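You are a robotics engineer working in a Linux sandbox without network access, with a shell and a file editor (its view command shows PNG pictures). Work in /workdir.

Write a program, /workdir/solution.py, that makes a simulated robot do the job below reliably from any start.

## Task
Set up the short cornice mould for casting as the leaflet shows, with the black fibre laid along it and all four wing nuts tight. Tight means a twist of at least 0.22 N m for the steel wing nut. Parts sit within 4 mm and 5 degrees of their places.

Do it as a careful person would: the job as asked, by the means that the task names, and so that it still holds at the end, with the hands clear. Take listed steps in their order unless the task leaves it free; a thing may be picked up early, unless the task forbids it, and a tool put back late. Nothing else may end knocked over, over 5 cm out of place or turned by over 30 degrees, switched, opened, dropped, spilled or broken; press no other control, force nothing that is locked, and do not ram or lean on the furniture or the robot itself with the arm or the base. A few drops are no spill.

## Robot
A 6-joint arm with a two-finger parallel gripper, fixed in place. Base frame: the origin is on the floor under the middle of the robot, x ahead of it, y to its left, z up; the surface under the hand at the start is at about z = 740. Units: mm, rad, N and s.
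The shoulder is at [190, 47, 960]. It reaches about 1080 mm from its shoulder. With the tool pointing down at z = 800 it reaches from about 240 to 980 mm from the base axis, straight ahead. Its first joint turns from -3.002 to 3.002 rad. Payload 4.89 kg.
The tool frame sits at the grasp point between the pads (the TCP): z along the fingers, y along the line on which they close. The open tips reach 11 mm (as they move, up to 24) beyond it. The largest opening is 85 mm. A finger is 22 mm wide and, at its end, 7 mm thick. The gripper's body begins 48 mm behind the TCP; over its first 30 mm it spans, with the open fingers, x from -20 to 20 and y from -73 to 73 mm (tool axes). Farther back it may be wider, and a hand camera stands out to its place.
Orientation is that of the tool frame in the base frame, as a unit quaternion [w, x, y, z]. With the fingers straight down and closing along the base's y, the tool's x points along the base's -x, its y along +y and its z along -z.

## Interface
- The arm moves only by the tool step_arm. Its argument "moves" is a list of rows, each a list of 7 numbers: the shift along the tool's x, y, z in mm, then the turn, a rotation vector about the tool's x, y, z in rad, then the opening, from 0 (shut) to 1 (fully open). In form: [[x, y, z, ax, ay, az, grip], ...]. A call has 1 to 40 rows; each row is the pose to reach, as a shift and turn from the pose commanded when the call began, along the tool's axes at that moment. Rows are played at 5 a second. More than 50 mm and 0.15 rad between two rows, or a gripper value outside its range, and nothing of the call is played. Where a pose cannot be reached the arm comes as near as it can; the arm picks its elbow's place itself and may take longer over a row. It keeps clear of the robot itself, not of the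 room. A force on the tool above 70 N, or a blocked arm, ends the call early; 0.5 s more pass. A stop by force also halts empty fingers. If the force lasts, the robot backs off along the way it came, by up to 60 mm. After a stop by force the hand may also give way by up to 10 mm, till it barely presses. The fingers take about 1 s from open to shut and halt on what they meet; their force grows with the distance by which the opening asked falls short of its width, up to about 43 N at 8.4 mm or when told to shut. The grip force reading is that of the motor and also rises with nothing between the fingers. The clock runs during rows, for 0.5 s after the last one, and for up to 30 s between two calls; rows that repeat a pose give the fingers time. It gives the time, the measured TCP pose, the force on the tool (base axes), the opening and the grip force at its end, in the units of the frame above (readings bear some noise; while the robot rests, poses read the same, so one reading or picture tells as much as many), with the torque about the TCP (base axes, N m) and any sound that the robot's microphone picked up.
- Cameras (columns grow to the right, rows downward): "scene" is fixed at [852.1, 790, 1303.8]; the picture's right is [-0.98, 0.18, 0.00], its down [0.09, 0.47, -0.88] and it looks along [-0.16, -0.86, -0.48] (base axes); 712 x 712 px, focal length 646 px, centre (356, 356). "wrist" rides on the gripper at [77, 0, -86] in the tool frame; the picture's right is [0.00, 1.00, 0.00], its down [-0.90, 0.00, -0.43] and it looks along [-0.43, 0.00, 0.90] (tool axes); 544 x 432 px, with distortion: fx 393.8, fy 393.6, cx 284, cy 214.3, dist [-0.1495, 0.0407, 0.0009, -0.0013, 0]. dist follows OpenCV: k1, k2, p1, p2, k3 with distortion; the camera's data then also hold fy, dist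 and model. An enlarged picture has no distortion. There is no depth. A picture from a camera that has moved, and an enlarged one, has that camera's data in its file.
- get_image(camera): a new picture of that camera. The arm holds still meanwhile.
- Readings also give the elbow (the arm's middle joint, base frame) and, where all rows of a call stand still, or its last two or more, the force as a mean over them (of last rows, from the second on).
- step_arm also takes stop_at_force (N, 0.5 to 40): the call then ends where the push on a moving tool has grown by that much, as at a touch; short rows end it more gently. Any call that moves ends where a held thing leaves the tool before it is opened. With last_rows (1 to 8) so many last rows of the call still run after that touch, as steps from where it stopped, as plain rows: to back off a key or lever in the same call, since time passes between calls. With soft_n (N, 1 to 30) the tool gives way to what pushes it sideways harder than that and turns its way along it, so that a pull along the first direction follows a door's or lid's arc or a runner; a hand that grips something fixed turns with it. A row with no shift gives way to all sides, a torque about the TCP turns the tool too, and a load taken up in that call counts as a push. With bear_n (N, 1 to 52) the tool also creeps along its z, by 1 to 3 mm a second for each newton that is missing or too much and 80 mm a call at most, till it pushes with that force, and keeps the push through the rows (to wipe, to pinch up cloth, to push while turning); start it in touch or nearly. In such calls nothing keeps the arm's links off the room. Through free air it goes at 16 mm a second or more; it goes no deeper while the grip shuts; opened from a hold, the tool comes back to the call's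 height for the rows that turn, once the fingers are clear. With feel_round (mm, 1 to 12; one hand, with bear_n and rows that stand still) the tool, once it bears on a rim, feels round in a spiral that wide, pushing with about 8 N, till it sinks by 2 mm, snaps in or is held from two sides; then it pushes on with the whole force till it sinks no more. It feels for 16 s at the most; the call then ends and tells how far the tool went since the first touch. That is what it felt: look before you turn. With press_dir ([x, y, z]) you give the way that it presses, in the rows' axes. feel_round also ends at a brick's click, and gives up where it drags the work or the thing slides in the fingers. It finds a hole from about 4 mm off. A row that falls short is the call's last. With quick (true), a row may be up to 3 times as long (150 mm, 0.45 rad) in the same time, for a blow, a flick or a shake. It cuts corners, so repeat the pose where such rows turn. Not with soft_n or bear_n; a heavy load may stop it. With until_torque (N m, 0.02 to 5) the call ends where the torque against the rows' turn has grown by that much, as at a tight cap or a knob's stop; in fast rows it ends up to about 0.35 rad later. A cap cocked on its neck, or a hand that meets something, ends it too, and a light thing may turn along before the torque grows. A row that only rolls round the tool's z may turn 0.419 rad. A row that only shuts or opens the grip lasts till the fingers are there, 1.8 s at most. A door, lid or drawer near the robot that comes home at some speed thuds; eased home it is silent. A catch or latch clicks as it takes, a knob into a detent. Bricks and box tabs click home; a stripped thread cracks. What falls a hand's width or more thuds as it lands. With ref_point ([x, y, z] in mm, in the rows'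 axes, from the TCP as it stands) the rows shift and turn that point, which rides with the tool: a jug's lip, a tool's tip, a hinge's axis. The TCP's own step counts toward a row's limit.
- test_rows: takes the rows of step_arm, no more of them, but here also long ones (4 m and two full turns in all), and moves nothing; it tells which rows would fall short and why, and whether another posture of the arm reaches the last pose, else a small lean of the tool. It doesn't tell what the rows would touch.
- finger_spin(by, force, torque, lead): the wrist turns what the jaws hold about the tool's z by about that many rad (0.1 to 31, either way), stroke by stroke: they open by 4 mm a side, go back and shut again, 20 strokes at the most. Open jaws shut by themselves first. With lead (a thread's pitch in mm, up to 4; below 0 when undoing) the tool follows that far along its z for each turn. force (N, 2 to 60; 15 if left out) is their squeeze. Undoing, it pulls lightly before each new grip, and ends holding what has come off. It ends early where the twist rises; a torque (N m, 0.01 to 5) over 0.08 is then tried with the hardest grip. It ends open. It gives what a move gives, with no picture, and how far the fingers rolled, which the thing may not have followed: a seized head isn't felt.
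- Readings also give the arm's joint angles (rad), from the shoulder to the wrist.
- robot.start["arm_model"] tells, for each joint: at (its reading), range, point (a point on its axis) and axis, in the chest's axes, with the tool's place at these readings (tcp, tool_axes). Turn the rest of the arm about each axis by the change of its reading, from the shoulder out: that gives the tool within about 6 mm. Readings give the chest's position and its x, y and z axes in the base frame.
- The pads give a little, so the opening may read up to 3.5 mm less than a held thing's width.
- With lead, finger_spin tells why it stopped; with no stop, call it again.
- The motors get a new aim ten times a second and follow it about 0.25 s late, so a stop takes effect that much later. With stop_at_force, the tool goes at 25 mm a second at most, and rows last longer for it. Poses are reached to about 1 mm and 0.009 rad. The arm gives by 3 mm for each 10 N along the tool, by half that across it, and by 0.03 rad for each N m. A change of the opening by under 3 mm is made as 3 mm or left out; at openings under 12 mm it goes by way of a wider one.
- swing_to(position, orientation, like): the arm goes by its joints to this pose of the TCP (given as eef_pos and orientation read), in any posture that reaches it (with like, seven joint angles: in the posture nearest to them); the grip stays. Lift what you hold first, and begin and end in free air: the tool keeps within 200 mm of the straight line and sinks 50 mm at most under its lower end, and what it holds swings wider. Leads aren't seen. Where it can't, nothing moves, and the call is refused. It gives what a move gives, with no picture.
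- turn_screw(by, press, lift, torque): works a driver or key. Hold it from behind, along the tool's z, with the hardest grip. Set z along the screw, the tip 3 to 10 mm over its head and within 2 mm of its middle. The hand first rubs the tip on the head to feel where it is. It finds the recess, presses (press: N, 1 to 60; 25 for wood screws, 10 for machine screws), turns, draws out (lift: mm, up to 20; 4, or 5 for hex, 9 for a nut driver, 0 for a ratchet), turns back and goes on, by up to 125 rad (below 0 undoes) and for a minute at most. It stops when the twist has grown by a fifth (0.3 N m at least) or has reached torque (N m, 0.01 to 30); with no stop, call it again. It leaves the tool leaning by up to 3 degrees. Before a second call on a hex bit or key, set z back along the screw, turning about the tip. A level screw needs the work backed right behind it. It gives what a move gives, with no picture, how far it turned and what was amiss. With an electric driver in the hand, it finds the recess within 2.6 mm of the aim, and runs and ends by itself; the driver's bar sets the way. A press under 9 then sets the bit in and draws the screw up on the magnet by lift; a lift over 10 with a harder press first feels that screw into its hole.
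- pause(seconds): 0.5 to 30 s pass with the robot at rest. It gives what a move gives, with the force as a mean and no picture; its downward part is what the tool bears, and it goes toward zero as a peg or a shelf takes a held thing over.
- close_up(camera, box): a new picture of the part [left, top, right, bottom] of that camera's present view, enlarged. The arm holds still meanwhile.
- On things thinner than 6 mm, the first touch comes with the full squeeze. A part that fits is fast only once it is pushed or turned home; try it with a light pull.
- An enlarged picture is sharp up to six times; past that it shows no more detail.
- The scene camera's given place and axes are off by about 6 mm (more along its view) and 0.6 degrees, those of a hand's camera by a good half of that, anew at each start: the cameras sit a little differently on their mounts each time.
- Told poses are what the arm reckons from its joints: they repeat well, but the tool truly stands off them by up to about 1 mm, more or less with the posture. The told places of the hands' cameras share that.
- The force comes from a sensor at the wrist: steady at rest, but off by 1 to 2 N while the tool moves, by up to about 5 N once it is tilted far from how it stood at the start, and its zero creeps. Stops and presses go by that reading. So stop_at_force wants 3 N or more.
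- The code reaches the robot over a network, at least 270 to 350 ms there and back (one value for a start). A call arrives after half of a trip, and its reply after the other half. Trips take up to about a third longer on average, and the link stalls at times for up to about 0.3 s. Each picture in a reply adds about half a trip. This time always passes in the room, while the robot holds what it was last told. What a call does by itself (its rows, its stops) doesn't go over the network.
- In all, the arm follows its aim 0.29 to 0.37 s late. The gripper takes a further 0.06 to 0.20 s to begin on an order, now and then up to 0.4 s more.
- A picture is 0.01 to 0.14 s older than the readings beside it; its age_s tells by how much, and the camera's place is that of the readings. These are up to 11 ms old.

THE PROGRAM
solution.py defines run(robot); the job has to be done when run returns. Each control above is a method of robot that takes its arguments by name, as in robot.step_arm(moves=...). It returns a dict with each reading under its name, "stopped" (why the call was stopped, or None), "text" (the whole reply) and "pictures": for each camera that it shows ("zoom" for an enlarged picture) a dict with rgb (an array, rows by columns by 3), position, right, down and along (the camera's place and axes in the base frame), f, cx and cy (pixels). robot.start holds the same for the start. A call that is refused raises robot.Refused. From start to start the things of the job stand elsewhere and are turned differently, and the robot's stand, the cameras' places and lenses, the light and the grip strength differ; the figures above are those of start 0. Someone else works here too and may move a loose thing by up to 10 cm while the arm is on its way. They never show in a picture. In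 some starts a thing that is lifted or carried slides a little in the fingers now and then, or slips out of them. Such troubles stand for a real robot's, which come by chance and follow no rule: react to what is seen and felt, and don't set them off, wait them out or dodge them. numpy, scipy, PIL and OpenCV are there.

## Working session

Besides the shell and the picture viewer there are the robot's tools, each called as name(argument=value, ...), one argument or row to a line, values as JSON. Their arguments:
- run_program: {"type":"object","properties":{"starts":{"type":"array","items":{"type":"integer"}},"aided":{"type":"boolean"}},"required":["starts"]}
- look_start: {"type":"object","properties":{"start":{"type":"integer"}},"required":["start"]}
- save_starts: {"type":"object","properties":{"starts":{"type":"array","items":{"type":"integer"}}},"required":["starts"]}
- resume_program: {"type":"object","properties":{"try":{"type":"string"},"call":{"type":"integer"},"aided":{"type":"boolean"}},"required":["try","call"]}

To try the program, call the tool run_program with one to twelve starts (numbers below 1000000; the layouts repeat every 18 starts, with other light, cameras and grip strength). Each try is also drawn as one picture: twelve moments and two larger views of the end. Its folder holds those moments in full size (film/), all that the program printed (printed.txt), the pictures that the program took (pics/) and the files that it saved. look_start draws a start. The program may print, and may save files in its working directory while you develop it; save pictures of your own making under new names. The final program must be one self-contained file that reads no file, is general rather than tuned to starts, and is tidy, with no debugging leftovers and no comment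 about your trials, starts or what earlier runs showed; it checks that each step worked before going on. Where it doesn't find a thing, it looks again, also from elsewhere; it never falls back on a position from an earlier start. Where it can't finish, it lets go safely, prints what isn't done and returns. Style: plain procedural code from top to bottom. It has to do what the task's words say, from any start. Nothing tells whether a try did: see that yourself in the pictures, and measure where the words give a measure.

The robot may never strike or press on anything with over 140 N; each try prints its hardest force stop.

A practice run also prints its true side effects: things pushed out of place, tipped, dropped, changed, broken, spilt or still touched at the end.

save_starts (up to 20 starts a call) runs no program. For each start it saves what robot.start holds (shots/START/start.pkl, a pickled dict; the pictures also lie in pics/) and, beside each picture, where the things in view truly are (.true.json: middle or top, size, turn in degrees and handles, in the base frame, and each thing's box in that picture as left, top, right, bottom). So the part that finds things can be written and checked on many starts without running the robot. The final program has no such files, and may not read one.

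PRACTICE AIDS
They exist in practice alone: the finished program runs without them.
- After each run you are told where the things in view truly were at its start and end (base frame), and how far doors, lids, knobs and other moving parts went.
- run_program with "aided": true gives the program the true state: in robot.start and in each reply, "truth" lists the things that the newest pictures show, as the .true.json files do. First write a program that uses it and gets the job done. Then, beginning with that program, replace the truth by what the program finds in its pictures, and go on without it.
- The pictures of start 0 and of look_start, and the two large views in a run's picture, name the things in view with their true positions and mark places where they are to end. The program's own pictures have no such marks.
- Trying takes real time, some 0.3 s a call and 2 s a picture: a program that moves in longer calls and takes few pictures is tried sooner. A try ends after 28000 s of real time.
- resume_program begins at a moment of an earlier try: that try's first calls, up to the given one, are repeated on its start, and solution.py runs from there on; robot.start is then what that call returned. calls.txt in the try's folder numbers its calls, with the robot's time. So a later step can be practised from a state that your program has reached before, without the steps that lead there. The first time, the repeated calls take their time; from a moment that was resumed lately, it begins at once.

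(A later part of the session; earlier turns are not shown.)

```bash
cd /workdir && cat src/a_geometry.py src/b_shapes.py src/c_fit.py
```

```text
import functools
import math
from types import SimpleNamespace

import cv2
import numpy as np
from scipy.spatial.transform import Rotation

EX, EY, EZ = np.eye(3)


# ---------------------------------------------------------------- frames

def unit(v):
    return v / np.linalg.norm(v, axis=-1, keepdims=True)


def turn(vector):
    return Rotation.from_rotvec(vector).as_matrix()


def turn_of(matrix):
    return Rotation.from_matrix(matrix[:3, :3]).as_rotvec()


def frame(origin=(0, 0, 0), axes=np.eye(3)):
    pose = np.eye(4)
    pose[:3, :3] = axes
    pose[:3, 3] = origin
    return pose


def shift(x, y, z):
    return frame((x, y, z))


def spin(axis, angle):
    return frame(axes=turn(axis * angle))


def inverse(pose):
    return frame(-pose[:3, :3].T @ pose[:3, 3], pose[:3, :3].T)


def carry(pose, points):
    return np.asarray(points, float) @ pose[:3, :3].T + pose[:3, 3]


def moved(pose, offset):
    """The pose shifted along the base axes."""
    return frame(offset) @ pose


def heading(vector):
    return np.arctan2(vector[1], vector[0])


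def wrap(angle, period=2 * np.pi):
    return (angle + period / 2) % period - period / 2


def apart(a, b):
    """Distance and angle between two poses."""
    return np.linalg.norm(a[:3, 3] - b[:3, 3]), np.linalg.norm(turn_of(inverse(a) @ b))


def blend(a, b, share):
    return frame(a[:3, 3] + share * (b[:3, 3] - a[:3, 3]),
                 a[:3, :3] @ turn(share * turn_of(inverse(a) @ b)))


# ---------------------------------------------------------------- shapes
# A shape lists straight edges (ends and the normals of the two faces), rings
# (centre, axis, radius, hollow), cones (two centres, two radii), the points that
# span a rounded body, and the boxes (low and high corner) that fill it.

def prism(outline, axis, low, high):
    """Outward edges of an anticlockwise outline drawn out along an axis."""
    u, v, w = np.roll(np.eye(3), -axis - 1, axis=0)
    bends = [a * u + b * v for a, b in outline]
    edges = []
    for before, here, after in zip(np.roll(bends, 1, 0), bends, np.roll(bends, -1, 0)):
        side, last = unit(np.cross(after - here, w)), unit(np.cross(here - before, w))
        edges.append((here + low * w, after + low * w, side, -w))
        edges.append((here + high * w, after + high * w, side, w))
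        if np.cross(last, side) @ w > 0:
            edges.append((here + low * w, here + high * w, last, side))
    return edges


def rectangle(a, b):
    return [(-a, -b), (a, -b), (a, b), (-a, b)]


def mirrored(half):
    """An outline from its right half, given from bottom to top."""
    return list(half) + [(-a, b) for a, b in reversed(half)]


def box(x, y, z):
    """Corners of a box; a single number stands for a span from minus to plus."""
    return np.array([(-s, s) if np.isscalar(s) else sorted(s) for s in (x, y, z)], float).T


def corners(boxes):
    picks = np.indices((2, 2, 2)).reshape(3, -1).T
    return boxes[:, picks, [0, 1, 2]]


def shape(edges=(), rings=(), cones=(), boxes=(), body=()):
    return {"edges": np.array(edges, float).reshape(-1, 4, 3), "rings": list(rings), "cones": list(cones),
            "body": np.array(body, float), "boxes": np.array(boxes, float).reshape(-1, 2, 3)}


def point(x, y, z):
    return np.array([x, y, z], float)


SIDES = (-1, 1)
STUD_X, STUD_Y, STUD_TOP = 108.3, 75.0, 48.0
PEG_X, GROOVE_X, NOTCH_Y, PIN_Y = 50.0, 157.1, 41.1, 20.0
PLATE, RULE_TOP, NOTCH_Z, BRIDGE_TOP = 18.0, 42.0, 36.0, 30.0
STUDS = [point(a * STUD_X, b * STUD_Y, STUD_TOP) for a in SIDES for b in SIDES]
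WING = [(7.3, 1.2), (12.1, 1.9), (19.1, 9.0), (20.6, 15.1), (18.0, 19.1), (12.9, 18.7), (6.2, 9.3)]
WING_TIPS = np.array([(side * 20.6, 0, 15.1) for side in SIDES])
# A wad's oval cross-sections: x, slant, y, half width, z, half height.
OVALS = [(-36.7, -1.1, -0.5, 7.5, 5.1, 2.8), (-32.4, -0.9, -1.8, 15.0, 5.4, 7.6), (-21.7, 3.5, -0.1, 20.1, 3.4, 20.1),
         (-7.5, 4.7, 0.1, 22.2, 4.3, 17.7), (6.2, 3.3, -0.6, 19.2, 3.3, 19.4), (26.6, 4.1, -1.9, 7.3, 10.4, 8.3),
         (36.5, 0.9, -0.2, 3.9, 5.5, 2.1)]
TEARDROP = [(x + side * slant, y + side * width) for side in SIDES for x, slant, y, width, _, _ in OVALS[::-side]]
SLOPE = point(0, np.cos(np.pi / 3), np.sin(np.pi / 3))
SHEET = [point(a * 210, 0, 6) + b * SLOPE for a, b in ((-1, 0), (1, 0), (1, 300), (-1, 300))]

SHAPES = {
    "bed": shape(
        prism(rectangle(200, 100), 2, -PLATE, 0),
        [(s, EZ, 3.2, False) for s in STUDS]
        + [(point(a * 190.8, b * 50, 0.1), EZ, 4.0, False) for a in SIDES for b in SIDES],
        [(s * (1, 1, 0), s - EZ, 3.9, 3.9) for s in STUDS],
        [box(200, 100, (-PLATE, 0))] + [box(150, y, (0, z)) for y, z in ((59, 17), (48, 22), (36, 27), (22, 31.5))]
        + [box(4, 4, (-STUD_TOP, 0)) + s for s in STUDS]),
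    "rule": shape(
        prism(mirrored([(180, -15), (180, 15), (164, 15), (164, 8), (150.3, 8), (150.3, 15)]),
              2, 0, RULE_TOP),
        [(point(a * STUD_X, 0, z), n * EZ, 4.6, True) for a in SIDES for z, n in ((RULE_TOP, 1), (0, -1))]
        + [(point(a * PEG_X, 0, 54), EZ, 2.1, False) for a in SIDES],
        [(point(a * PEG_X, 0, RULE_TOP), point(a * PEG_X, 0, 53), 3, 3) for a in SIDES],
        [box(150.3, 15, (0, RULE_TOP)), box(180, (-15, 8), (0, RULE_TOP))]
        + [box((a * 164, a * 180), 15, (0, RULE_TOP)) for a in SIDES]
        + [box(3, 3, (RULE_TOP, 54)) + a * PEG_X * EX for a in SIDES]),
    "grooves": shape(
        [(point(a * x, y, RULE_TOP), point(a * u, v, RULE_TOP), EZ, EZ) for a in SIDES
         for x, y, u, v in ((150.3, 14, 150.3, 9), (151.3, 8, 163, 8), (164, 9, 164, 14))]),
    "stop": shape(
        prism([(b, a) for a, b in reversed(mirrored(
            [(65, 0), (65, 48), (49.3, 48), (49.3, NOTCH_Z), (32.9, NOTCH_Z), (32.9, 48)]))], 1, -6, 6),
        boxes=[box(65, 6, (0, NOTCH_Z)), box(33, 6, (0, 48))]
        + [box((a * 49, a * 65), 6, (0, 48)) for a in SIDES]),
    "lath": shape(prism(rectangle(174, 7), 2, 0, 20), boxes=[box(174, 7, (0, 20))]),
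    "bridge": shape(
        prism([(b, a) for a, b in reversed(mirrored(
            [(60, 16), (60, 0), (87, 0), (87, BRIDGE_TOP)]))], 1, -9, 9),
        [(point(a * x, 0, z), n * EZ, r, True) for a in SIDES for x, r, low in ((STUD_Y, 3.8, 0), (PIN_Y, 3.2, 16))
         for z, n in ((BRIDGE_TOP, 1), (low, -1))],
        boxes=[box(87, 9, (16, BRIDGE_TOP))] + [box((a * 60, a * 87), 9, (0, 16)) for a in SIDES]),
    "pin": shape(
        rings=[(47 * EZ, EZ, 6.5, False), (32 * EZ, -EZ, 6.9, False), (0 * EZ, -EZ, 2.8, False)],
        cones=[(0 * EZ, 32 * EZ, 3, 3), (32 * EZ, 46 * EZ, 7, 7)],
        boxes=[box(3, 3, (0, 32)), box(7, 7, (32, 47))]),
    "nut": shape(
        [e for a in SIDES for e in prism([(z, a * x) for x, z in WING[::-a]], 1, -1.5, 1.5)],
        [(0 * EZ, -EZ, 7.5, False), (0 * EZ, -EZ, 4.2, True), (9.4 * EZ, EZ, 6.2, False), (9.4 * EZ, EZ, 4.2, True)],
        [(0 * EZ, 9.4 * EZ, 7.5, 6.2)],
        [box(6.5, 6.5, (0, 9.4))] + [box((a * 6, a * 20.6), 1.5, (2, 19)) for a in SIDES]),
    "wad": shape(
        body=[(x + slant * np.cos(a), y + width * np.cos(a), np.clip(z + height * np.sin(a), 0.5, 19.5))
              for x, slant, y, width, z, height in OVALS for a in np.arange(12) * np.pi / 6],
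        boxes=[box((-36, 22), 12, (0, 15)), box((-26, 6), 19, (0, 12)), box((-24, 10), 13, (0, 19)),
               box((22, 37), 6, (0, 12))]),
    "rack": shape(prism(rectangle(85, 21), 2, 0, 40), boxes=[box(85, 21, (0, 40))]),
    "berth": shape(boxes=[box(330, (135, 450), (-PLATE, 120)), box(330, (200, 450), (-PLATE, 270))]),
    "leaflet": shape(
        [(a, b, -SLOPE * EY, EZ) for a, b in zip(SHEET, np.roll(SHEET, -1, 0))],
        boxes=[box(211, (0, 220), (0, 6))]
        + [box(211, (y, y + 16), (y * 1.73, y * 1.73 + 26)) for y in range(0, 150, 10)] + [box(20, (100, 220), (0, 200))]),
}


# ---------------------------------------------------------------- fitting shapes to pictures

def project(view, points):
    """Pixels and depths of points given in the base frame."""
    local = carry(inverse(view["eye"]), points)
    depth = np.maximum(local[..., 2:], 1.0)
    return local[..., :2] / depth * view["f"] + view["centre"], local[..., 2]


def rays(view, pixels):
    flat = (np.asarray(pixels, float) - view["centre"]) / view["f"]
    return np.concatenate([flat, np.ones_like(flat[..., :1])], -1) @ view["eye"][:3, :3].T


def on_level(view, pixels, z):
    way, eye = rays(view, pixels), view["eye"][:3, 3]
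    return eye + way * (z - eye[2]) / np.minimum(way[..., 2:], -1e-3)


def in_picture(view, pixels, margin=0):
    size = np.array(view["rgb"].shape[1::-1]) - 1
    return np.all((pixels >= margin) & (pixels <= size - margin), axis=-1)


def sample(image, pixels):
    grid = pixels.reshape(len(pixels), -1, 2).astype(np.float32)
    values = cv2.remap(image, grid, None, cv2.INTER_LINEAR, borderMode=cv2.BORDER_REPLICATE)
    return values.reshape(pixels.shape[:-1] + image.shape[2:])


def hidden(eye, points, boxes, grow=0.0):
    """Which points have one of the boxes between them and the eye."""
    if not len(boxes):
        return np.zeros(len(points), bool)
    way = (points - eye)[:, None, None, :]
    way = np.where(abs(way) < 1e-9, 1e-9, way)
    t = (boxes + np.array([[-grow], [grow]]) - eye) / way
    enter, leave = t.min(2).max(2), t.max(2).min(2)
    return ((enter < leave) & (enter < 1) & (leave > 0)).any(1)


def outline(form, eye, spacing):
    """Points and directions along the edges of a shape that an eye sees."""
    points, ways = [np.zeros((0, 3))], [np.zeros((0, 3))]

    def line(a, b, gap):
        count = max(2, int(np.linalg.norm(b - a) / gap))
        points.append(a + np.outer((np.arange(count) + 0.5) / count, b - a))
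        ways.append(np.tile(unit(b - a), (count, 1)))

    for a, b, one, other in form["edges"]:
        if max(one @ (eye - a), other @ (eye - a)) > 0:
            line(a, b, spacing * np.clip(np.linalg.norm(b - a) / 40, 0.4, 1.5))
    for centre, axis, radius, hollow in form["rings"]:
        angles = np.arange(24) * np.pi / 12
        first = unit(np.cross(axis, (0.6, 0.8, 0.0)))
        spokes = np.outer(np.cos(angles), first) + np.outer(np.sin(angles), np.cross(axis, first))
        sight = unit(eye - centre)
        seen = np.full(24, axis @ sight > 0.15) | ((spokes @ sight > 0.15) & (not hollow))
        points.append(centre + radius * spokes[seen])
        ways.append(np.cross(axis, spokes[seen]))
    for a, b, ra, rb in form["cones"]:
        side = np.cross(unit(b - a), unit(eye - a))
        if np.linalg.norm(side) > 0.15:
            for sign in SIDES:
                line(a + sign * ra * unit(side), b + sign * rb * unit(side), spacing * 0.6)
    if len(form["body"]):
        sights = unit(form["body"] - eye)
        across = np.linalg.svd(sights)[2]
        flat = sights @ across[1:].T / (sights @ across[:1].T)
        rim = form["body"][cv2.convexHull(flat.astype(np.float32), returnPoints=False)[:, 0]]
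        for a, b in zip(rim, np.roll(rim, -1, 0)):
            line(a, b, spacing)
        return np.vstack(points), np.vstack(ways)
    points, ways = np.vstack(points), np.vstack(ways)
    seen = ~hidden(eye, points + 2 * unit(eye - points), form["boxes"], -0.3)
    return points[seen], ways[seen]


def find_edges(form, pose, view, reach, blockers):
    """For points on a shape's outline: the strongest colour steps within reach (mm) across it."""
    eye = view["eye"][:3, 3]
    local = carry(inverse(pose), eye)
    points, ways = outline(form, local, np.clip(10 * np.linalg.norm(local) / view["f"], 1.5, 6))
    world = carry(pose, points)
    pixels, depth = project(view, world)
    along = project(view, carry(pose, points + 0.1 * ways))[0] - pixels
    scale = view["f"] / np.maximum(depth, 1)
    keep = (depth > 30) & in_picture(view, pixels, 5) & (np.linalg.norm(along, axis=1) > 0.015 * scale)
    for place, boxes, grow in blockers + view["blockers"]:
        back = inverse(place)
        keep[keep] = ~hidden(carry(back, eye), carry(back, world[keep]), boxes, grow)
    if keep.sum() < 3:
        return None
    points, pixels, scale, along = points[keep], pixels[keep], scale[keep], unit(along[keep])
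    across = along[:, ::-1] * (1, -1)
    pitch = np.maximum(reach * scale / 14, 0.5)
    steps = pitch[:, None] * np.arange(-17, 18)
    spots = pixels[:, None] + steps[..., None] * across[:, None]
    colours = sum(sample(view["soft"], spots + k * along[:, None]) for k in (-3, -1.5, 0, 1.5, 3)) / 5
    slope = np.linalg.norm(colours[:, 2:] - colours[:, :-2], axis=2) / np.minimum(2 * pitch[:, None], 3)
    left, middle, right = slope[:, :-2], slope[:, 1:-1], slope[:, 2:]
    peaks = np.where((middle > left) & (middle >= right), middle, 0)
    offsets = steps[:, 2:-2] + pitch[:, None] * 0.5 * (left - right) / np.minimum(left - 2 * middle + right, -1e-6)
    order = np.argsort(-peaks, axis=1)[:, :4]
    peaks, offsets = np.take_along_axis(peaks, order, 1), np.take_along_axis(offsets, order, 1)
    strength = peaks ** 2 / (peaks ** 2 + EDGE_STEP ** 2) * np.sqrt(peaks / (peaks[:, :1] + 1e-6))
    return {"view": view, "points": points, "across": across, "scale": scale, "strength": strength,
            "found": np.sum(pixels * across, 1)[:, None] + offsets}


EDGE_STEP = 3.0


def edge_terms(edge, pose, mount):
    """Misses (mm) of the found steps, and their slopes by the pose and by the camera's mount."""
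    view = edge["view"]
    relative = inverse(view["eye"] @ mount) @ pose
    local = carry(relative, edge["points"])
    flat = local[:, :2] / local[:, 2:]
    place = np.sum((flat * view["f"] + view["centre"]) * edge["across"], 1)
    slope = np.c_[edge["across"], -np.sum(flat * edge["across"], 1)]
    own = slope @ relative[:3, :3]
    rows = np.c_[own, np.cross(edge["points"], own), -slope, -np.cross(local, slope)]
    return (edge["found"] - place[:, None]) / edge["scale"][:, None], rows


def fit(form, pose, views, give, reaches=(4, 2, 1), blockers=(), mount_give=None, axes=None):
    """Fit a shape's edges to pictures.

    give is how far the pose may be off: three shifts and three turns, along its own axes or along those given.
    Returns the pose, the share of the outline that was found, and a correction of the
    camera's mount (where mount_give allows one).
    """
    give = np.maximum(np.r_[give, np.zeros(6) if mount_give is None else mount_give], 1e-5)
    basis = np.eye(12)
    if axes is not None:
        basis[:3, :3] = basis[3:6, 3:6] = axes.T @ pose[:3, :3]
    stiffness = basis.T @ np.diag(give ** -2) @ basis
    total, mount, share = np.zeros(12), np.eye(4), 0.0
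    for reach in reaches:
        edges = [find_edges(form, pose, dict(view, eye=view["eye"] @ mount), reach, list(blockers))
                 for view in views]
        edges = [dict(edge, view=view) for edge, view in zip(edges, views) if edge]
        if not edges:
            return pose, 0.0, mount
        strength = np.vstack([edge["strength"] for edge in edges])
        pixel = 1 / np.concatenate([edge["scale"] for edge in edges])[:, None]
        for spread in reach * np.array([0.6, 0.5, 0.4, 0.3, 0.25, 0.2, 0.2]):
            misses, rows = (np.vstack(part) for part in zip(*[edge_terms(e, pose, mount) for e in edges]))
            weight = strength * np.exp(-0.5 * misses ** 2 / (spread ** 2 + (0.6 * pixel) ** 2))
            weight = weight / (weight.sum(1, keepdims=True) + 0.3) / (0.5 ** 2 + pixel ** 2)
            normal = rows.T @ (rows * weight.sum(1, keepdims=True)) + stiffness
            step = np.linalg.solve(normal, rows.T @ np.sum(weight * misses, 1) - stiffness @ total)
            total += step
            pose = pose @ frame(step[:3], turn(step[3:6]))
            mount = mount @ frame(step[6:9], turn(step[9:]))
        share = np.mean(((abs(misses) < 0.35 + pixel) & (strength > 0.25)).any(1))
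    return pose, share, mount
```

```bash
cd /workdir && cat src/d_arm.py src/f_move.py
```

```text
# ---------------------------------------------------------------- the arm

TABLE = 740.0
JOINTS = [0, 1, 3, 4, 5, 6]
JOINT_ROOM = np.array([0.1, 0.1, 0.25, 0.1, 0.3, 0.08])
DOWN = frame(axes=np.diag([-1.0, 1.0, -1.0]))


def connect(robot):
    """The program's record of the robot and of what it has seen."""
    start, model = robot.start, robot.start["arm_model"]
    chest = frame(start["chest position"], np.array(start["chest axes"]).T)
    home = chest @ frame(model["tcp"], Rotation.from_matrix(np.array(model["tool_axes"]).T).as_matrix())
    cell = SimpleNamespace(
        robot=robot, home=home, aim=home, opening=start["grip_width"],
        zero=np.array(model["at"])[JOINTS], limits=np.array(model["range"])[JOINTS],
        pivots=carry(chest, np.array(model["point"])[JOINTS]),
        axes=unit(np.array(model["axis"])[JOINTS] @ chest[:3, :3].T),
        lens=start["pictures"]["wrist"], correction=np.eye(4), table=TABLE, held=None, grasp=None, things=[],
        before=[], shaken=False)
    cell.mount = inverse(home) @ camera_frame(cell.lens)
    upright, pivots, _ = forward(cell, np.zeros(6))
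    cell.links = (*np.diff(pivots[1:4, 2]), pivots[4, 1] - pivots[0, 1], pivots[5, 0] - pivots[4, 0],
                  upright[1, 3] - pivots[4, 1])
    note(cell, start)
    return cell


def note(cell, reply):
    w, x, y, z = reply["orientation"]
    cell.tool = frame(reply["eef_pos"], Rotation.from_quat([x, y, z, w]).as_matrix())
    cell.joints = np.array(reply["joint angles"])[JOINTS]
    cell.width = reply["grip_width"]
    cell.squeeze = reply["gripper_force"]  #dbg
    cell.force = np.array(reply.get("mean force", reply["force"]), float)
    cell.moment = np.array(reply["moment"], float)
    cell.stopped = reply["stopped"]
    cell.text = reply["text"]
    return reply


def forward(cell, joints):
    """The tool's pose, and the joints' points and axes, at these joint angles."""
    pose, pivots, axes = np.eye(4), [], []
    for pivot, axis, change in zip(cell.pivots, cell.axes, joints - cell.zero):
        pivots.append(pose[:3, :3] @ pivot + pose[:3, 3])
        axes.append(pose[:3, :3] @ axis)
        rotation = cv2.Rodrigues(axis * change)[0]
        pose = pose @ frame(pivot - rotation @ pivot, rotation)
    return pose @ cell.home, np.array(pivots), np.array(axes)


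def solve(cell, goal, spare=1.0):
    """Joint angles for a tool pose with the elbow up; None if it is out of reach."""
    upper, lower, aside, elbow, hand = cell.links
    x, z = goal[:3, 0], goal[:3, 2]
    wrist = goal[:3, 3] - hand * z - cell.pivots[0]
    radius = math.hypot(wrist[0], wrist[1])
    if radius < 200 + 80 * spare:
        return None
    first = math.atan2(wrist[1], wrist[0]) - math.asin(aside / radius)
    outward, sideways = np.array([[math.cos(first), math.sin(first), 0], [-math.sin(first), math.cos(first), 0]])
    pitch = math.atan2(-z @ outward, -z[2])
    out, up = wrist @ outward - elbow * math.cos(pitch), wrist[2] + elbow * math.sin(pitch)
    bend = (out ** 2 + up ** 2 - upper ** 2 - lower ** 2) / (2 * upper * lower)
    if abs(bend) >= 1:
        return None
    third = math.acos(bend)
    second = math.atan2(out, up) - math.atan2(lower * math.sin(third), upper + lower * bend)
    back = math.sin(pitch) * EZ - math.cos(pitch) * outward
    joints = np.array([first, second, third, second + third - pitch, math.acos(np.clip(z @ sideways, -1, 1)),
                       math.atan2(-goal[:3, 1] @ back, x @ back)])
    room = np.minimum(joints - cell.limits[:, 0], cell.limits[:, 1] - joints) - spare * JOINT_ROOM
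    return joints if room.min() > 0 or not spare else None


def play(cell, poses, opening=None, **options):
    """Play tool poses as rows; returns whether all of them were run."""
    if opening is not None:
        cell.opening = float(np.clip(opening, 0, 85))
    for first in range(0, len(poses), 40):
        part = poses[first:first + 40]
        steps = [inverse(cell.aim) @ pose for pose in part]
        rows = [np.r_[step[:3, 3], turn_of(step), cell.opening / 85].tolist() for step in steps]
        note(cell, cell.robot.step_arm(moves=rows, **options))
        if cell.stopped or "bear_n" in options:
            cell.aim = halted([cell.aim] + part, cell.tool) if "row's line" in cell.text else cell.tool
            return not cell.stopped
        cell.aim = part[-1]
    return True


def halted(poses, tool):
    """The pose on a path that is nearest to where the tool has stopped."""
    def coordinates(pose):
        return np.r_[pose[:3, 3] - tool[:3, 3], 100 * turn_of(pose @ inverse(tool))]

    nearest = []
    for a, b in zip(poses, poses[1:]):
        here, way = coordinates(a), coordinates(b) - coordinates(a)
        share = np.clip(-here @ way / (way @ way + 1e-9), 0, 1)
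        nearest.append((np.linalg.norm(here + share * way), blend(a, b, share)))
    return min(nearest, key=lambda pair: pair[0])[1]


def line(start, goal, step=40.0, angle=0.12):
    distance, turned = apart(start, goal)
    count = int(max(1, np.ceil(distance / step), np.ceil(turned / angle)))
    return [blend(start, goal, k / count) for k in range(1, count + 1)]


def go(cell, goal, opening=None, step=40.0, **options):
    return play(cell, line(cell.aim, goal, step) + [goal], opening, **options)


def jaws(cell, opening):
    play(cell, [cell.aim] * 3, opening)


def trim(cell, goal, spot=(0, 0, 0)):
    """In free air, bring a point that rides with the tool as near to its goal as the arm's steps allow."""
    for _ in range(3):
        twist = np.round(turn_of(goal @ inverse(cell.tool)) / ANGLE_STEP * 0.85) * ANGLE_STEP
        reached = frame(cell.tool[:3, 3], turn(twist) @ cell.tool[:3, :3])
        offset = np.round((carry(goal, spot) - carry(reached, spot)) * 0.9)
        if not offset.any() and not twist.any():
            break
        play(cell, [frame(cell.aim[:3, 3] + offset, turn(twist) @ cell.aim[:3, :3])] * 3)


ANGLE_STEP = np.radians(0.5)


def tip(opening):
    """How far the finger tips reach beyond the TCP."""
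    return np.sqrt(57.5 ** 2 - (opening / 2 - 5.5) ** 2) - 33


def hand_boxes(opening):
    half, end = opening / 2, tip(opening)
    boxes = [box(20, 43, (-48, -100)), box(38, 38, (-100, -190)), box((-56, -30), 18, (-82, -125)),
             box((60, 98), 16, (-83, -117)), box((30, 70), 8, (-100, -130))]
    for side in SIDES:
        boxes += [box(11, (side * half, side * (half + 7.5)), (end, end - 38)),
                  box(8, (side * half, side * (half + 14)), (end - 6, end - 38)),
                  box(15, (side * half, side * (half + 31)), (end - 38, end - 58)),
                  box(20, (side * 10, side * max(half + 31, 64)), (end - 58, -92))]
    return np.array(boxes)


# ---------------------------------------------------------------- pictures

def camera_frame(picture):
    axes = np.array([picture["right"], picture["down"], picture["along"]]).T
    return frame(picture["position"], Rotation.from_matrix(axes).as_matrix())


def as_view(picture, eye):
    rgb = np.ascontiguousarray(picture["rgb"])
    return {"rgb": rgb, "soft": cv2.GaussianBlur(rgb.astype(np.float32), (0, 0), 0.8), "eye": eye,
            "f": picture["f"], "centre": np.array([picture["cx"], picture["cy"]]) - 0.5, "blockers": []}


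def raw_pixels(cell, tool, points):
    """Where points lie in the hand camera's plain picture."""
    local = carry(inverse(tool @ cell.mount @ cell.correction), points)
    flat = local[:, :2] / np.maximum(local[:, 2:], 1)
    square = np.minimum(np.sum(flat ** 2, 1, keepdims=True), 1.5)
    k1, k2 = cell.lens["dist"][:2]
    return flat * (1 + k1 * square + k2 * square ** 2) * cell.lens["f"] + (cell.lens["cx"], cell.lens["cy"])


def look(cell, points=None, margin=8.0):
    """An undistorted picture of the hand camera, enlarged to these points if any are given."""
    size = np.array(cell.lens["rgb"].shape[1::-1], float)
    low, high = np.zeros(2), size
    if points is not None:
        points = np.atleast_2d(points)
        pixels = np.clip(raw_pixels(cell, cell.tool, points), 0, size)
        distance = np.linalg.norm(points.mean(0) - (cell.tool @ cell.mount)[:3, 3])
        span = np.ptp(pixels, axis=0) + 2 * margin * cell.lens["f"] / distance
        span = size * np.clip((span / size).max(), 1 / 6, 1)
        low = np.clip((pixels.min(0) + pixels.max(0) - span) / 2, 0, size - span)
        high = low + span
    reply = cell.robot.close_up(camera="wrist", box=[int(round(v)) for v in (*low, *high)])
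    picture = reply["pictures"]["zoom"]
    told = camera_frame(picture)
    cell.tool = told @ inverse(cell.mount)
    view = as_view(picture, told @ cell.correction)
    view["tool"] = cell.tool
    view["blockers"] = [(cell.tool, hand_boxes(cell.width)[5:], 1.5)]
    return view

# ---------------------------------------------------------------- keeping clear of things
# A solid is a 5 x 3 array: a box's centre, its half sizes and its three axes.

def solids(pose, boxes):
    axes = np.broadcast_to(pose[:3, :3].T, (len(boxes), 3, 3))
    return np.concatenate([carry(pose, boxes.mean(1))[:, None], np.diff(boxes, axis=1) / 2, axes], 1)


def extents(bodies):
    return np.einsum("nk,nkj->nj", bodies[:, 1], abs(bodies[:, 2:]))


def gap(ones, others, most=30.0):
    """The least room between two sets of solids; below zero where they overlap."""
    if not len(ones) or not len(others):
        return most
    rough = abs(ones[:, None, 0] - others[None, :, 0]) - extents(ones)[:, None] - extents(others)[None]
    first, second = np.nonzero(rough.max(2) < most)
    if not len(first):
        return most
    a, b = ones[first], others[second]
    crossed = np.cross(a[:, 2:, None], b[:, None, 2:]).reshape(-1, 9, 3)
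    axes = np.concatenate([a[:, 2:], b[:, 2:], crossed / (np.linalg.norm(crossed, axis=2, keepdims=True) + 1e-9)], 1)
    room = abs(axes @ (a[:, 0] - b[:, 0])[..., None])
    for body in (a, b):
        room = room - abs(axes @ body[:, 2:].transpose(0, 2, 1)) @ body[:, 1, :, None]
    room = np.where(abs(axes).sum(2) > 0.5, room[..., 0], -1e3)
    return min(most, room.max(1).min())


def surroundings(cell, *but, floor=0):
    """The solids of all known things, but for those named and the one in the hand."""
    bodies = [solids(pose, boxes) for pose, boxes, _ in blockers(cell, cell.held, *but)]
    return np.concatenate(bodies + [slab(cell.table + floor)])


def slab(top):
    return solids(shift(0, 0, top), box(2000, 2000, (-200, 0))[None])


def wrist_solids(cell, tool, joints):
    """The arm's last links, with a berth round them."""
    _, forearm, aside, elbow, hand = cell.links
    link = frame(tool[:3, 3] - hand * tool[:3, 2], turn(EZ * joints[0]) @ turn(EY * (joints[1] + joints[2] - joints[3])))
    return np.concatenate([solids(tool, box(46, 46, (-150, -305))[None]),
                           solids(link, np.array([box((-165, 0), 50, 50), box((-160, -45), (-185, 60), 55)])),
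                           solids(link @ shift(-elbow, -aside, 0) @ spin(EY, joints[3]), box(45, 50, (-forearm, 0))[None])])


def clearance(cell, tool, opening, others, joints=None):
    bodies = solids(tool, hand_boxes(opening))
    if joints is not None:
        bodies = np.concatenate([bodies, wrist_solids(cell, tool, joints)])
    return gap(bodies, others)


def joint_path(cell, start, goal):
    """Tool poses, a row apart, along a straight line in the joints."""
    count = 1
    while True:
        angles = np.linspace(start, goal, count + 1)
        poses = [forward(cell, joints)[0] for joints in angles]
        stride = max(max(d / 45, a / 0.138) for d, a in map(apart, poses, poses[1:]))
        if stride <= 1:
            return list(zip(poses[1:], angles[1:]))
        count = max(count + 1, int(count * stride))


def carried(cell, tool, opening, joints=None):
    """The solids of the hand, of its load and, where joint angles are given, of the wrist."""
    bodies = [solids(tool, hand_boxes(opening))]
    if cell.held:
        bodies.append(solids(tool @ inverse(cell.grasp), SHAPES[cell.held.kind]["boxes"]))
    if joints is not None:
        bodies.append(wrist_solids(cell, tool, joints))
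    return np.concatenate(bodies)


def lowest(bodies):
    return (bodies[:, 0, 2] - extents(bodies)[:, 2]).min()


def route(cell, goal, opening):
    """A path to a tool pose that clears all that is known, and whatever else may stand on the table."""
    others = surroundings(cell)
    first, last = solve(cell, cell.aim, 0), solve(cell, goal, 0)
    first = cell.joints.copy() if first is None else first
    first[5] = cell.joints[5] + wrap(first[5] - cell.joints[5])

    def room(tool, joints):
        bodies = carried(cell, tool, max(opening, cell.width), joints)
        return np.array([gap(bodies, others), lowest(bodies) - cell.table - CRUISE + 30])

    def raised(tool, joints, height):
        lifted = solve(cell, moved(tool, EZ * max(0, height - tool[2, 3])), 0)
        if lifted is None:
            return joints - np.array([0, 0.35, -0.3, -0.05, 0, 0]) * max(0, height - tool[2, 3]) / 200
        return np.r_[lifted[:5], joints[5] + wrap(lifted[5] - joints[5])]

    needed = np.minimum(22, np.minimum(room(cell.aim, first), room(goal, last)) - 1)
    low, best = min(cell.aim[2, 3], goal[2, 3]), None
    for rise, draw_in in ((0, 0), (40, 0), (90, 0), (150, 0), (150, 1), (240, 0), (300, 1), (400, 1)):
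        stops = [first, raised(cell.aim, first, low + rise), raised(goal, last, low + rise), last]
        if draw_in:
            stops.insert(2, (stops[1] + stops[2]) / 2 + (0, -0.35, 0.4, 0.05, 0, 0))
        path = [step for a, b in zip(stops, stops[1:]) if abs(a - b).max() > 0.01 for step in joint_path(cell, a, b)]
        spare = min([(room(*step) - needed).min() for step in path[:-1]], default=0)
        if best is None or spare > best[0]:
            best = spare, path
        if spare >= 0:
            break
    if best[0] < 0: print('    route short by', best[0], needed)  #dbg
    return [pose for pose, _ in best[1][:-1]] + [goal]


def travel(cell, goal, opening=None):
    """Go to a pose through free air; returns whether nothing stopped the arm."""
    if solve(cell, goal, 0) is None:
        return False
    path = route(cell, goal, cell.opening if opening is None else opening)
    return play(cell, path + [goal], opening)


CRUISE = 75.0
SIGHT = np.array([-0.3, 0.0, 0.954])


def vantage(cell, target, distance, roll=None, lean=None):
    """A free tool pose from which the hand camera sees a point, steeply unless a lean is asked."""
    target, eye = np.asarray(target, float), cell.mount[:3, 3]
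    outward = unit((target - cell.pivots[0]) * (1, 1, 0))
    others, options = surroundings(cell), []
    for tilt in (0, 0.25, 0.5, 0.75):
        for nod in (0, 0.3) if lean is None else (lean,):
            for yaw in np.arange(24) * np.pi / 12:
                axes = turn(np.cross(outward, EZ) * tilt) @ turn(EZ * yaw) @ DOWN[:3, :3] @ turn(EY * nod)
                for far in distance * np.array([1, 1.3, 1.7]):
                    tool = frame(target - axes @ (eye + far * SIGHT), axes)
                    joints = solve(cell, tool)
                    if joints is not None:
                        slant = tilt if lean is not None else np.arccos(-axes[2] @ unit(SIGHT))
                        effort = 0.12 * abs(joints - cell.joints).sum() if roll is None else abs(joints[5] - roll)
                        options.append((2 * slant + effort + 1.5 * far / distance, tool, joints))
    for _, tool, joints in sorted(options, key=lambda option: option[0]):
        if clearance(cell, tool, cell.width, others, joints) >= 30 and not screened(cell, tool, target):
            return tool
    return None


def screened(cell, tool, target):
    """Whether the leaflet stands between the hand camera and a point."""
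    eye = (tool @ cell.mount)[:3, 3]
    for thing in cell.things:
        back = inverse(thing.pose)
        if thing.kind == "leaflet" and hidden(carry(back, eye), carry(back, [target]), SHAPES["leaflet"]["boxes"])[0]:
            return True
    return False
```

```bash
cd /workdir && cat src/e_find.py
```

```text
# ---------------------------------------------------------------- finding things in pictures

COUNTS = {"rack": 1, "rule": 2, "lath": 2, "bridge": 2, "stop": 2, "wad": 3, "pin": 4, "nut": 4}


def ramp(value, low, high):
    return np.clip((value - low) / (high - low), 0, 1)


def tint(cell, view, kind):
    """How much each pixel has the colour of a kind of thing, from 0 to 1; the table is the yardstick."""
    logs = np.log(view["soft"] + 4) - cell.wood
    light = logs[..., 1]
    red, blue = logs[..., 0] - light, logs[..., 2] - light
    warmth = red + 0.9 * blue
    if kind == "rule":
        return ramp(red, -0.28, -0.42) * ramp(blue, 0.26, 0.18)
    if kind == "bridge":
        return ramp(red, -0.26, -0.34) * ramp(blue, 0.3, 0.4)
    if kind == "stop":
        return ramp(warmth, 0.08, 0.22)
    if kind == "pin":
        return ramp(blue + 0.5 * red - 0.15 * np.clip(light, -1, 1), -0.34, -0.48) * ramp(red, -0.45, -0.35)
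    if kind in ("lath", "rack"):
        return ramp(warmth - 0.2 * np.clip(light, 0, 1), -0.08, -0.17) * ramp(red, -0.3, -0.22) * ramp(blue, 0.24, 0.18)
    if kind == "wad":
        return ramp(np.hypot(red + 0.27, blue - 0.29), 0.22, 0.1) * ramp(light, -0.45, -0.75)
    if kind == "nut":
        return ramp(abs(blue - red - 0.56), 0.43, 0.23) * ramp(abs(red + 0.93 * blue), 0.19, 0.11)
    return ramp(logs[..., 2], 0.35, 0.6)


def covered(view, pose, boxes, grow=0.0):
    """The pixels on which some boxes lie."""
    mask = np.zeros(view["rgb"].shape[:2], np.uint8)
    shares = np.linspace(0, 1, 7)[:, None, None, None]
    for points in corners(boxes + np.array([[-grow], [grow]])):
        pixels, depth = project(view, carry(pose, points[:, None] * shares + points[None] * (1 - shares)))
        if (depth > 20).any():
            cv2.fillConvexPoly(mask, cv2.convexHull(np.round(pixels[depth > 20]).astype(np.int32)), 1)
    return mask > 0


def layer_of(view, evidence, known):
    """A view with its evidence, and with the pixels that are free of the fingers and of known things."""
    taken = np.zeros(view["rgb"].shape[:2], bool)
    for pose, boxes, grow in view["blockers"] + known:
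        taken |= covered(view, pose, boxes, grow)
    return view, np.dstack([evidence, ~taken]).astype(np.float32)


def layers(cell, views, kind, known):
    """The layers of a kind's tint. Grey areas that are too wide for a wing nut are left out."""
    stack = []
    for view in views:
        evidence = tint(cell, view, kind)
        if kind == "nut":
            size = int(26 * view["f"] * -view["eye"][2, 2] / (view["eye"][2, 3] - cell.table)) | 1
            wide = cv2.morphologyEx(cv2.blur(evidence, (3, 3)), cv2.MORPH_OPEN, np.ones((size, size)))
            evidence = np.maximum(0, evidence - cv2.dilate(wide, np.ones((5, 5))))
        stack.append(layer_of(view, evidence, known))
    return stack


def novelty(view, before, level):
    """How much each pixel differs from an earlier picture that was taken from nearly the same place."""
    pixels = np.indices(view["rgb"].shape[:2])[::-1].transpose(1, 2, 0)
    earlier = sample(before["soft"], project(before, on_level(view, pixels, level))[0])
    change = np.log((view["soft"] + 10) / (earlier + 10))
    return ramp(abs(change - np.median(change, (0, 1))).max(2), 0.06, 0.2)


def support(stack, points):
    """The mean tint at points, over the views that see them."""
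    total, weights = 0, 1e-3
    for view, layer in stack:
        pixels, depth = project(view, points)
        values = sample(layer, np.clip(pixels, -9, 999))
        weight = values[..., 1] * in_picture(view, pixels) * (depth > 30)
        total, weights = total + weight * values[..., 0], weights + weight
    return total / weights


def chart(place, half, pitch):
    """A level grid of points round a pose."""
    x, y = (np.arange(-h, h + 0.1, pitch) for h in half)
    points = np.stack(np.broadcast_arrays(x[None], y[:, None], 0.0), -1)
    return SimpleNamespace(place=place, pitch=pitch, points=carry(place, points))


def footprint(grid, stack, levels):
    """For each grid point, how well the column over it has the tint at all these heights."""
    total, weights = 0, 0.05
    for view, layer in stack:
        back, plans = inverse(view["eye"]), []
        lens = np.array([[view["f"], 0, view["centre"][0]], [0, view["f"], view["centre"][1]], [0, 0, 1]])
        for level in levels:
            columns = np.c_[back[:3, :3] @ grid.place[:3, :2] * grid.pitch, carry(back, grid.points[0, 0] + level * EZ)]
            plans.append(cv2.warpPerspective(layer, lens @ columns, grid.points.shape[1::-1],
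                                             flags=cv2.INTER_LINEAR | cv2.WARP_INVERSE_MAP))
        plan = np.min(plans, 0)
        total, weights = total + plan[..., 0] * plan[..., 1], weights + plan[..., 1]
    return (total / weights).astype(np.float32)


def patches(grid, evidence, polygon, band, angles):
    """Score, for each grid point, the best turn of a polygon with evidence inside and none round it."""
    best, turns = np.full(evidence.shape, -9, np.float32), np.zeros(evidence.shape, np.float32)
    polygon = np.array(polygon, float)
    reach = int((np.linalg.norm(polygon, axis=1).max() + band) / grid.pitch) + 2
    for angle in angles:
        drawn = np.zeros((2 * reach + 1,) * 2, np.uint8)
        spots = polygon @ turn(EZ * angle)[:2, :2].T / grid.pitch + reach
        cv2.fillPoly(drawn, [np.round(spots * 16).astype(np.int32)], 1, shift=4)
        inside = ramp(cv2.distanceTransform(drawn, cv2.DIST_L2, 3), 0.3, 1.9)
        outside = cv2.distanceTransform(1 - drawn, cv2.DIST_L2, 3) * grid.pitch
        round_it = (outside > 0) & (outside <= band)
        kernel = inside / inside.sum() - 0.7 * round_it / round_it.sum()
        score = cv2.filter2D(evidence, -1, kernel.astype(np.float32), borderType=cv2.BORDER_CONSTANT)
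        turns[score > best] = angle
        best = np.maximum(best, score)
    return best, turns


def peaks(grid, scores, turns, count, spacing):
    """The poses and scores of the highest peaks."""
    scores, found = scores.copy(), []
    for _ in range(count):
        spot = np.unravel_index(scores.argmax(), scores.shape)
        found.append((frame(grid.points[spot], grid.place[:3, :3]) @ spin(EZ, turns[spot]), scores[spot]))
        scores[np.linalg.norm(grid.points - grid.points[spot], axis=-1) < spacing] = -9
    return found


def bed_guesses(view):
    """Poses at which the picture shows something like the bed with its pale core, the best first."""
    grid = chart(shift(450, 0, TABLE + PLATE + 22), (700, 1000), 5)
    pixels, depth = project(view, grid.points)
    radius = np.linalg.norm(grid.points[..., :2], axis=-1)
    seen = in_picture(view, pixels) & (depth > 100)
    pale = np.log(sample(view["soft"], pixels)[..., 2] + 5)
    pale = np.where(seen, pale, pale[seen].max() if seen.any() else 0).astype(np.float32)
    disc = cv2.getStructuringElement(cv2.MORPH_ELLIPSE, (41, 41))
    evidence = np.clip(pale - cv2.morphologyEx(cv2.blur(pale, (3, 3)), cv2.MORPH_OPEN, disc), 0, 1) * seen
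    scores, turns = patches(grid, evidence.astype(np.float32), rectangle(150, 55), 30, np.arange(36) * np.pi / 36)
    scores[(radius < 350) | (radius > 1050)] = -9
    guesses = []
    for pose, score in peaks(grid, scores, turns, 10, 70):
        pose = moved(pose, -22 * EZ) @ spin(EZ, np.pi * (pose[:3, 1] @ (pose[:3, 3] * (1, 1, 0)) < 0))
        pose, share, _ = fit(SHAPES["bed"], pose, [view], (20, 20, 5, 0, 0, 0.1), (25, 12, 6))
        guesses.append((score, share, pose))
    return sorted(guesses, key=lambda guess: -guess[1] - 0.5 * guess[0])[:3]


def wood_colour(bed, views):
    """The table's colour (as logarithms): the commonest one round the bed."""
    points = chart(bed @ shift(0, 0, -PLATE), (500, 240), 20).points.reshape(-1, 3)
    points = points[abs(carry(inverse(bed), points)[:, 0]) > 230]
    colours = []
    for view in views:
        pixels, depth = project(view, points)
        colours.append(sample(view["soft"], np.clip(pixels, -9, 999))[in_picture(view, pixels) & (depth > 100)])
    logs = np.log(np.vstack(colours) + 4)
    middle = np.median(logs, 0)
    for reach in (0.3, 0.2):
        middle = np.median(logs[np.linalg.norm(logs - middle, axis=1) < reach], 0)
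    return middle.astype(np.float32)


def blockers(cell, *but):
    return [(thing.pose, SHAPES[thing.kind]["boxes"], 1.0) for thing in cell.things
            if not any(thing is other for other in but)]


def find_leaflet(cell, views):
    """The leaflet's pose, from its pale margin against what lies round it, and how well it fits."""
    def margin(inset):
        return [point(x, 0, 6) + inset * SLOPE for x in np.linspace(-190, 190, 8)] + [
            point(side * (210 - inset), 0, 6) + up * SLOPE for side in SIDES for up in np.linspace(20, 280, 6)]

    stack = layers(cell, views, "leaflet", [])
    offsets = chart(cell.bed.pose @ shift(0, 220, -PLATE), (300, 100), 8).points.reshape(-1, 1, 3)
    options = []
    for yaw in np.linspace(-0.4, 0.4, 21):
        axes = (cell.bed.pose @ spin(EZ, yaw))[:3, :3]
        score = (support(stack, offsets + margin(6) @ axes.T) - support(stack, offsets + margin(-10) @ axes.T)).mean(1)
        options.append((score.max(), frame(offsets[score.argmax(), 0], axes)))
    pose = max(options, key=lambda option: option[0])[1]
    return fit(SHAPES["leaflet"], pose, views, (10, 10, 0, 0, 0, 0.05), (12, 6, 3))[:2]


def resting(kind, way):
    """A thing that is turned in some way, on the table round the origin, and its size as it lies."""
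    points = carry(way, corners(SHAPES[kind]["boxes"]).reshape(-1, 3))
    low, high = points.min(0), points.max(0)
    return frame(-(low + high) * (0.5, 0.5, 0) - low * EZ) @ way, high - low


def plan_view(kind):
    """A thing as it is laid out: its pose, its outline from above, and heights at which it fills that outline."""
    rest, size = resting(kind, spin(EX, np.pi / 2 * (kind == "nut")))
    if kind == "wad":
        return rest, TEARDROP, (6, 11)
    if kind == "nut":
        return rest, carry(rest, [(x, 0, z) for x, z in mirrored([(7.5, 0)] + WING)])[:, :2], (7.5,)
    height = {"rule": RULE_TOP, "stop": NOTCH_Z}.get(kind, size[2])
    return rest, rectangle(*size[:2] / 2), (height * (0.65 if kind == "bridge" else 0.3), height * 0.9)


NUDGES = {"rule": [shift(x, 0, 0) for x in (0, -14, 14)],
          "stop": [shift(x, 0, 0) @ spin(EZ, yaw) for x, yaw in ((0, 0), (-6, 0), (6, 0), (0, -0.08), (0, 0.08))],
          "bridge": [shift(x, 0, 0) for x in (0, -8, 8)]}


def find_lying(cell, kind, views, grid, known):
    """The pose of the best match for a kind of thing on the table, and how sure that is."""
    rest, polygon, levels = plan_view(kind)
    count = int(np.clip(np.abs(polygon).max() / 2.2, 18, 80))
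    angles = np.arange(count * (2 if kind in ("wad", "nut") else 1)) * np.pi / count
    scores, turns = patches(grid, footprint(grid, layers(cell, views, kind, known), levels), polygon, 5, angles)
    options = []
    for spot, score in peaks(grid, scores, turns, 3 if kind == "nut" else 1, 25):
        for nudge in NUDGES.get(kind, [np.eye(4)]):
            pose, share = settle(cell, kind, spot @ nudge @ rest, views, (6, 3, 2))
            options.append((score, share, pose))
    return max(options, key=lambda option: option[0] + option[1])


def settle(cell, kind, pose, views, reaches, *but):
    """Fit a thing that keeps its height and its slant."""
    give = (4, 4, 0.4, 0.002, 0.002, 0.15)
    pose, share, _ = fit(SHAPES[kind], pose, views, give, reaches, blockers(cell, *but), axes=np.eye(3))
    return grooved(cell, pose, views, *but) if kind == "rule" else pose, share


def grooved(cell, pose, views, *but):
    """A side rule's pose, turned round if its grooves show on the other side."""
    turned = pose @ spin(EZ, np.pi)
    shares = [fit(SHAPES["grooves"], side, views, (0.7, 0.4, 0, 0, 0, 0), (1.5, 1), blockers(cell, *but))[1]
              for side in (pose, turned)]
    print('    grooves', np.round(shares, 2).tolist())  #dbg
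    return turned if shares[1] > shares[0] + 0.05 else pose


def find_pin(cell, views, grid, known):
    """The pose of the best match for a pin, which may stand, lean or lie, and how sure that is."""
    stack, heads = layers(cell, views, "pin", known), []
    disc = [(6.5 * np.cos(a), 6.5 * np.sin(a)) for a in np.arange(12) * np.pi / 6]
    for level in (7.5, 15.5, 23.5, 31.5, 39.5, 47.5):
        scores, turns = patches(grid, footprint(grid, stack, (level - 4, level + 4)), disc, 4, [0])
        spot, score = peaks(grid, scores, turns, 1, 0)[0]
        heads.append((score + 0.1 * (level == 39.5), spot[:3, 3] + level * EZ))
    score, head = max(heads, key=lambda option: option[0])
    leaning = [frame(head) @ spin(EZ, yaw) @ spin(EX, lean) @ shift(0, 0, -39.5)
               for lean in np.radians([25, 40, 55, 70, 85]) for yaw in np.arange(24) * np.pi / 12]
    shanks = np.array([carry(pose, np.outer(np.arange(2, 32, 4), EZ)) for pose in leaning])
    merits = support(stack, shanks).mean(1) - abs(shanks[:, 0, 2] - cell.table - 3) / 60
    options = []
    for pose, give, favour in ((shift(*head[:2], cell.table), (3, 3, 0.3, 0, 0, 0), 0.2),
                               (frame(head - 39.5 * EZ), (3, 3, 4, 0.02, 0.02, 0), 0.1),
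                               (leaning[merits.argmax()], (3, 3, 3, 0.15, 0.15, 0), 0.0)):
        pose, share, _ = fit(SHAPES["pin"], pose, views, give, (4, 2, 1.5), blockers(cell))
        options.append((share + favour, share, pose))
    return (score, *max(options, key=lambda option: option[0])[1:])


def masks(cell, kinds, *but):
    return [(thing.pose, SHAPES[thing.kind]["boxes"], 1.5) for thing in cell.things
            if thing.kind in kinds and not any(thing is other for other in but)]


def lookalikes(kind):
    return kind, "leaflet", *{"nut": ("bed", "wad"), "lath": ("rack",)}.get(kind, ())


def find(cell, kind, views, grid):
    """Find one more thing of a kind, beside those that are known."""
    known = masks(cell, SHAPES if kind == "nut" else lookalikes(kind))
    return find_pin(cell, views, grid, known) if kind == "pin" else find_lying(cell, kind, views, grid, known)


# ---------------------------------------------------------------- things that lie anyhow

RANDOM = np.random.default_rng(1)
SYMMETRY = {"rack": 2, "rule": 1, "stop": 2, "wad": 1, "lath": 2, "bridge": 2, "pin": 12, "nut": 2}


@functools.lru_cache(maxsize=None)
def skin(kind):
    """Points just under a thing's surface, along its edges."""
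    form = SHAPES[kind]
    points = [0.92 * spot + 0.08 * form["body"].mean(0) for spot in form["body"]]
    for a, b, one, other in form["edges"]:
        count = int(np.linalg.norm(b - a) / 25) + 1
        points += [a + (k + 0.5) / count * (b - a) - 0.8 * (one + other) for k in range(count)]
    for a, b, ra, rb in form["cones"] if kind != "rule" else ():
        points += [a + share * (b - a) + (ra + share * (rb - ra) - 0.8) * (turn(EZ * k) @ EX)
                   for share in (0.08, 0.5, 0.92) for k in np.arange(8) * np.pi / 4]
    return np.array(points)


def coverage(cell, stack, points, poses):
    """For each pose: the mean tint on a thing's points, less a penalty where they lie under the table."""
    spots = points @ poses[..., :3, :3].swapaxes(-1, -2) + poses[..., None, :3, 3]
    scores = support(stack, spots.reshape(-1, *points.shape)).mean(-1).reshape(spots.shape[:-2])
    return scores - np.maximum(0, cell.table - spots[..., 2].min(-1)) / 40


def climb(cell, stack, points, poses, strides):
    """Let each pose climb, by random steps, to where the thing's points have the most tint."""
    centre = frame(points.mean(0))
    spread = points.var(0)
    levers = np.sqrt(spread.sum() - spread)
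    for stride in strides:
        steps = np.tile(np.eye(4), (40, 1, 1))
        change = RANDOM.normal(size=(39, 6)) * stride * (RANDOM.random((39, 6)) < 0.5)
        steps[1:, :3, :3], steps[1:, :3, 3] = turn(np.clip(change[:, 3:] / levers, -0.7, 0.7)), change[:, :3]
        trials = poses[:, None] @ (centre @ steps @ inverse(centre))
        scores = coverage(cell, stack, points, trials)
        poses = trials[np.arange(len(poses)), scores.argmax(1)]
    order = np.argsort(-scores.max(1))
    return poses[order], scores.max(1)[order]


def suspects(cell, thing, stack, grid):
    """Rough poses, with their scores, at which a thing may lie; the likeliest first."""
    points, levels = skin(thing.kind), np.arange(6, 110, 8)
    volume = np.array([cv2.blur(footprint(grid, stack, (level,)), (3, 3)) for level in levels])
    weights = np.clip(volume, 0.01, 1).astype(float).ravel() ** 6
    level, row, column = np.unravel_index(RANDOM.choice(len(weights), 4000, p=weights / weights.sum()), volume.shape)
    poses = np.tile(np.eye(4), (len(level), 1, 1))
    poses[:, :3, :3] = Rotation.from_quat(RANDOM.normal(size=(len(level), 4))).as_matrix()
    poses[:, :3, 3] = grid.points[row, column] + np.outer(levels[level], EZ) - poses[:, :3, :3] @ points.mean(0)
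    poses = np.array([thing.pose, *poses[np.argsort(-coverage(cell, stack, points[::2], poses))[:24]]])
    length = np.ptp(points, axis=0).max()
    found = []
    for pose, score in zip(*climb(cell, stack, points[::2], poses, np.geomspace(length / 10, 1, 14))):
        if all(np.linalg.norm(carry(pose, points.mean(0)) - carry(other, points.mean(0))) > length for other, _ in found):
            found.append((pose, score))
    return found[:3]


def recognise(cell, thing, guess, stack, views):
    """Try a thing all ways round at a rough pose; returns the pose that the pictures bear out best, and how well."""
    kind, points = thing.kind, skin(thing.kind)
    centre = frame(points.mean(0))
    if kind == "wad":
        level = frame(carry(guess, points.mean(0))) @ spin(EZ, heading(guess[:3, 0]))
        poses = [level @ spin(EZ, yaw) @ inverse(centre) for yaw in np.arange(6) * np.pi / 3]
    else:
        ways = [spin(EZ, yaw) @ spin(EX, roll) for yaw in (0, np.pi) for roll in np.arange(12) * np.pi / 6]
        poses = np.array([guess @ centre @ way @ inverse(centre) for way in ways])
        poses = climb(cell, stack, points, poses, np.geomspace(5, 0.7, 12))[0]
    options, tried = [], []
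    for pose in (upright(kind, pose) for pose in poses):
        if len(tried) < 8 and all(misfit(kind, pose, other)[1] > 0.17 for other in tried):
            tried.append(pose)
            pose, share, _ = fit(SHAPES[kind], pose, views, (4, 4, 4, 0.2, 0.2, 0.2), (5, 3, 2, 1), blockers(cell, thing))
            options.append((share + 0.5 * coverage(cell, stack, points, pose[None])[0], share, pose))
    print('    recognise', thing.kind, [(round(float(o[0]), 2), round(float(o[1]), 2)) for o in options])  #dbg
    _, share, pose = max(options, key=lambda option: option[0])
    return grooved(cell, pose, views, thing) if kind == "rule" else pose, share


def upright(kind, pose):
    """A lath is the same upside down: of its two poses, the one with the top up."""
    return pose @ shift(0, 0, 20) @ spin(EX, np.pi) if kind == "lath" and pose[2, 2] < 0 else pose


def nearest_variant(kind, pose, other):
    """Of the poses in which a thing fills the same place, the one that is most like another."""
    error = inverse(pose) @ other
    yaw = np.arctan2(error[1, 0] - error[0, 1], error[0, 0] + error[1, 1])
    return pose @ spin(EZ, yaw if kind == "pin" else yaw - wrap(yaw, 2 * np.pi / SYMMETRY[kind]))


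def misfit(kind, pose, other):
    return apart(nearest_variant(kind, pose, other), other)
```

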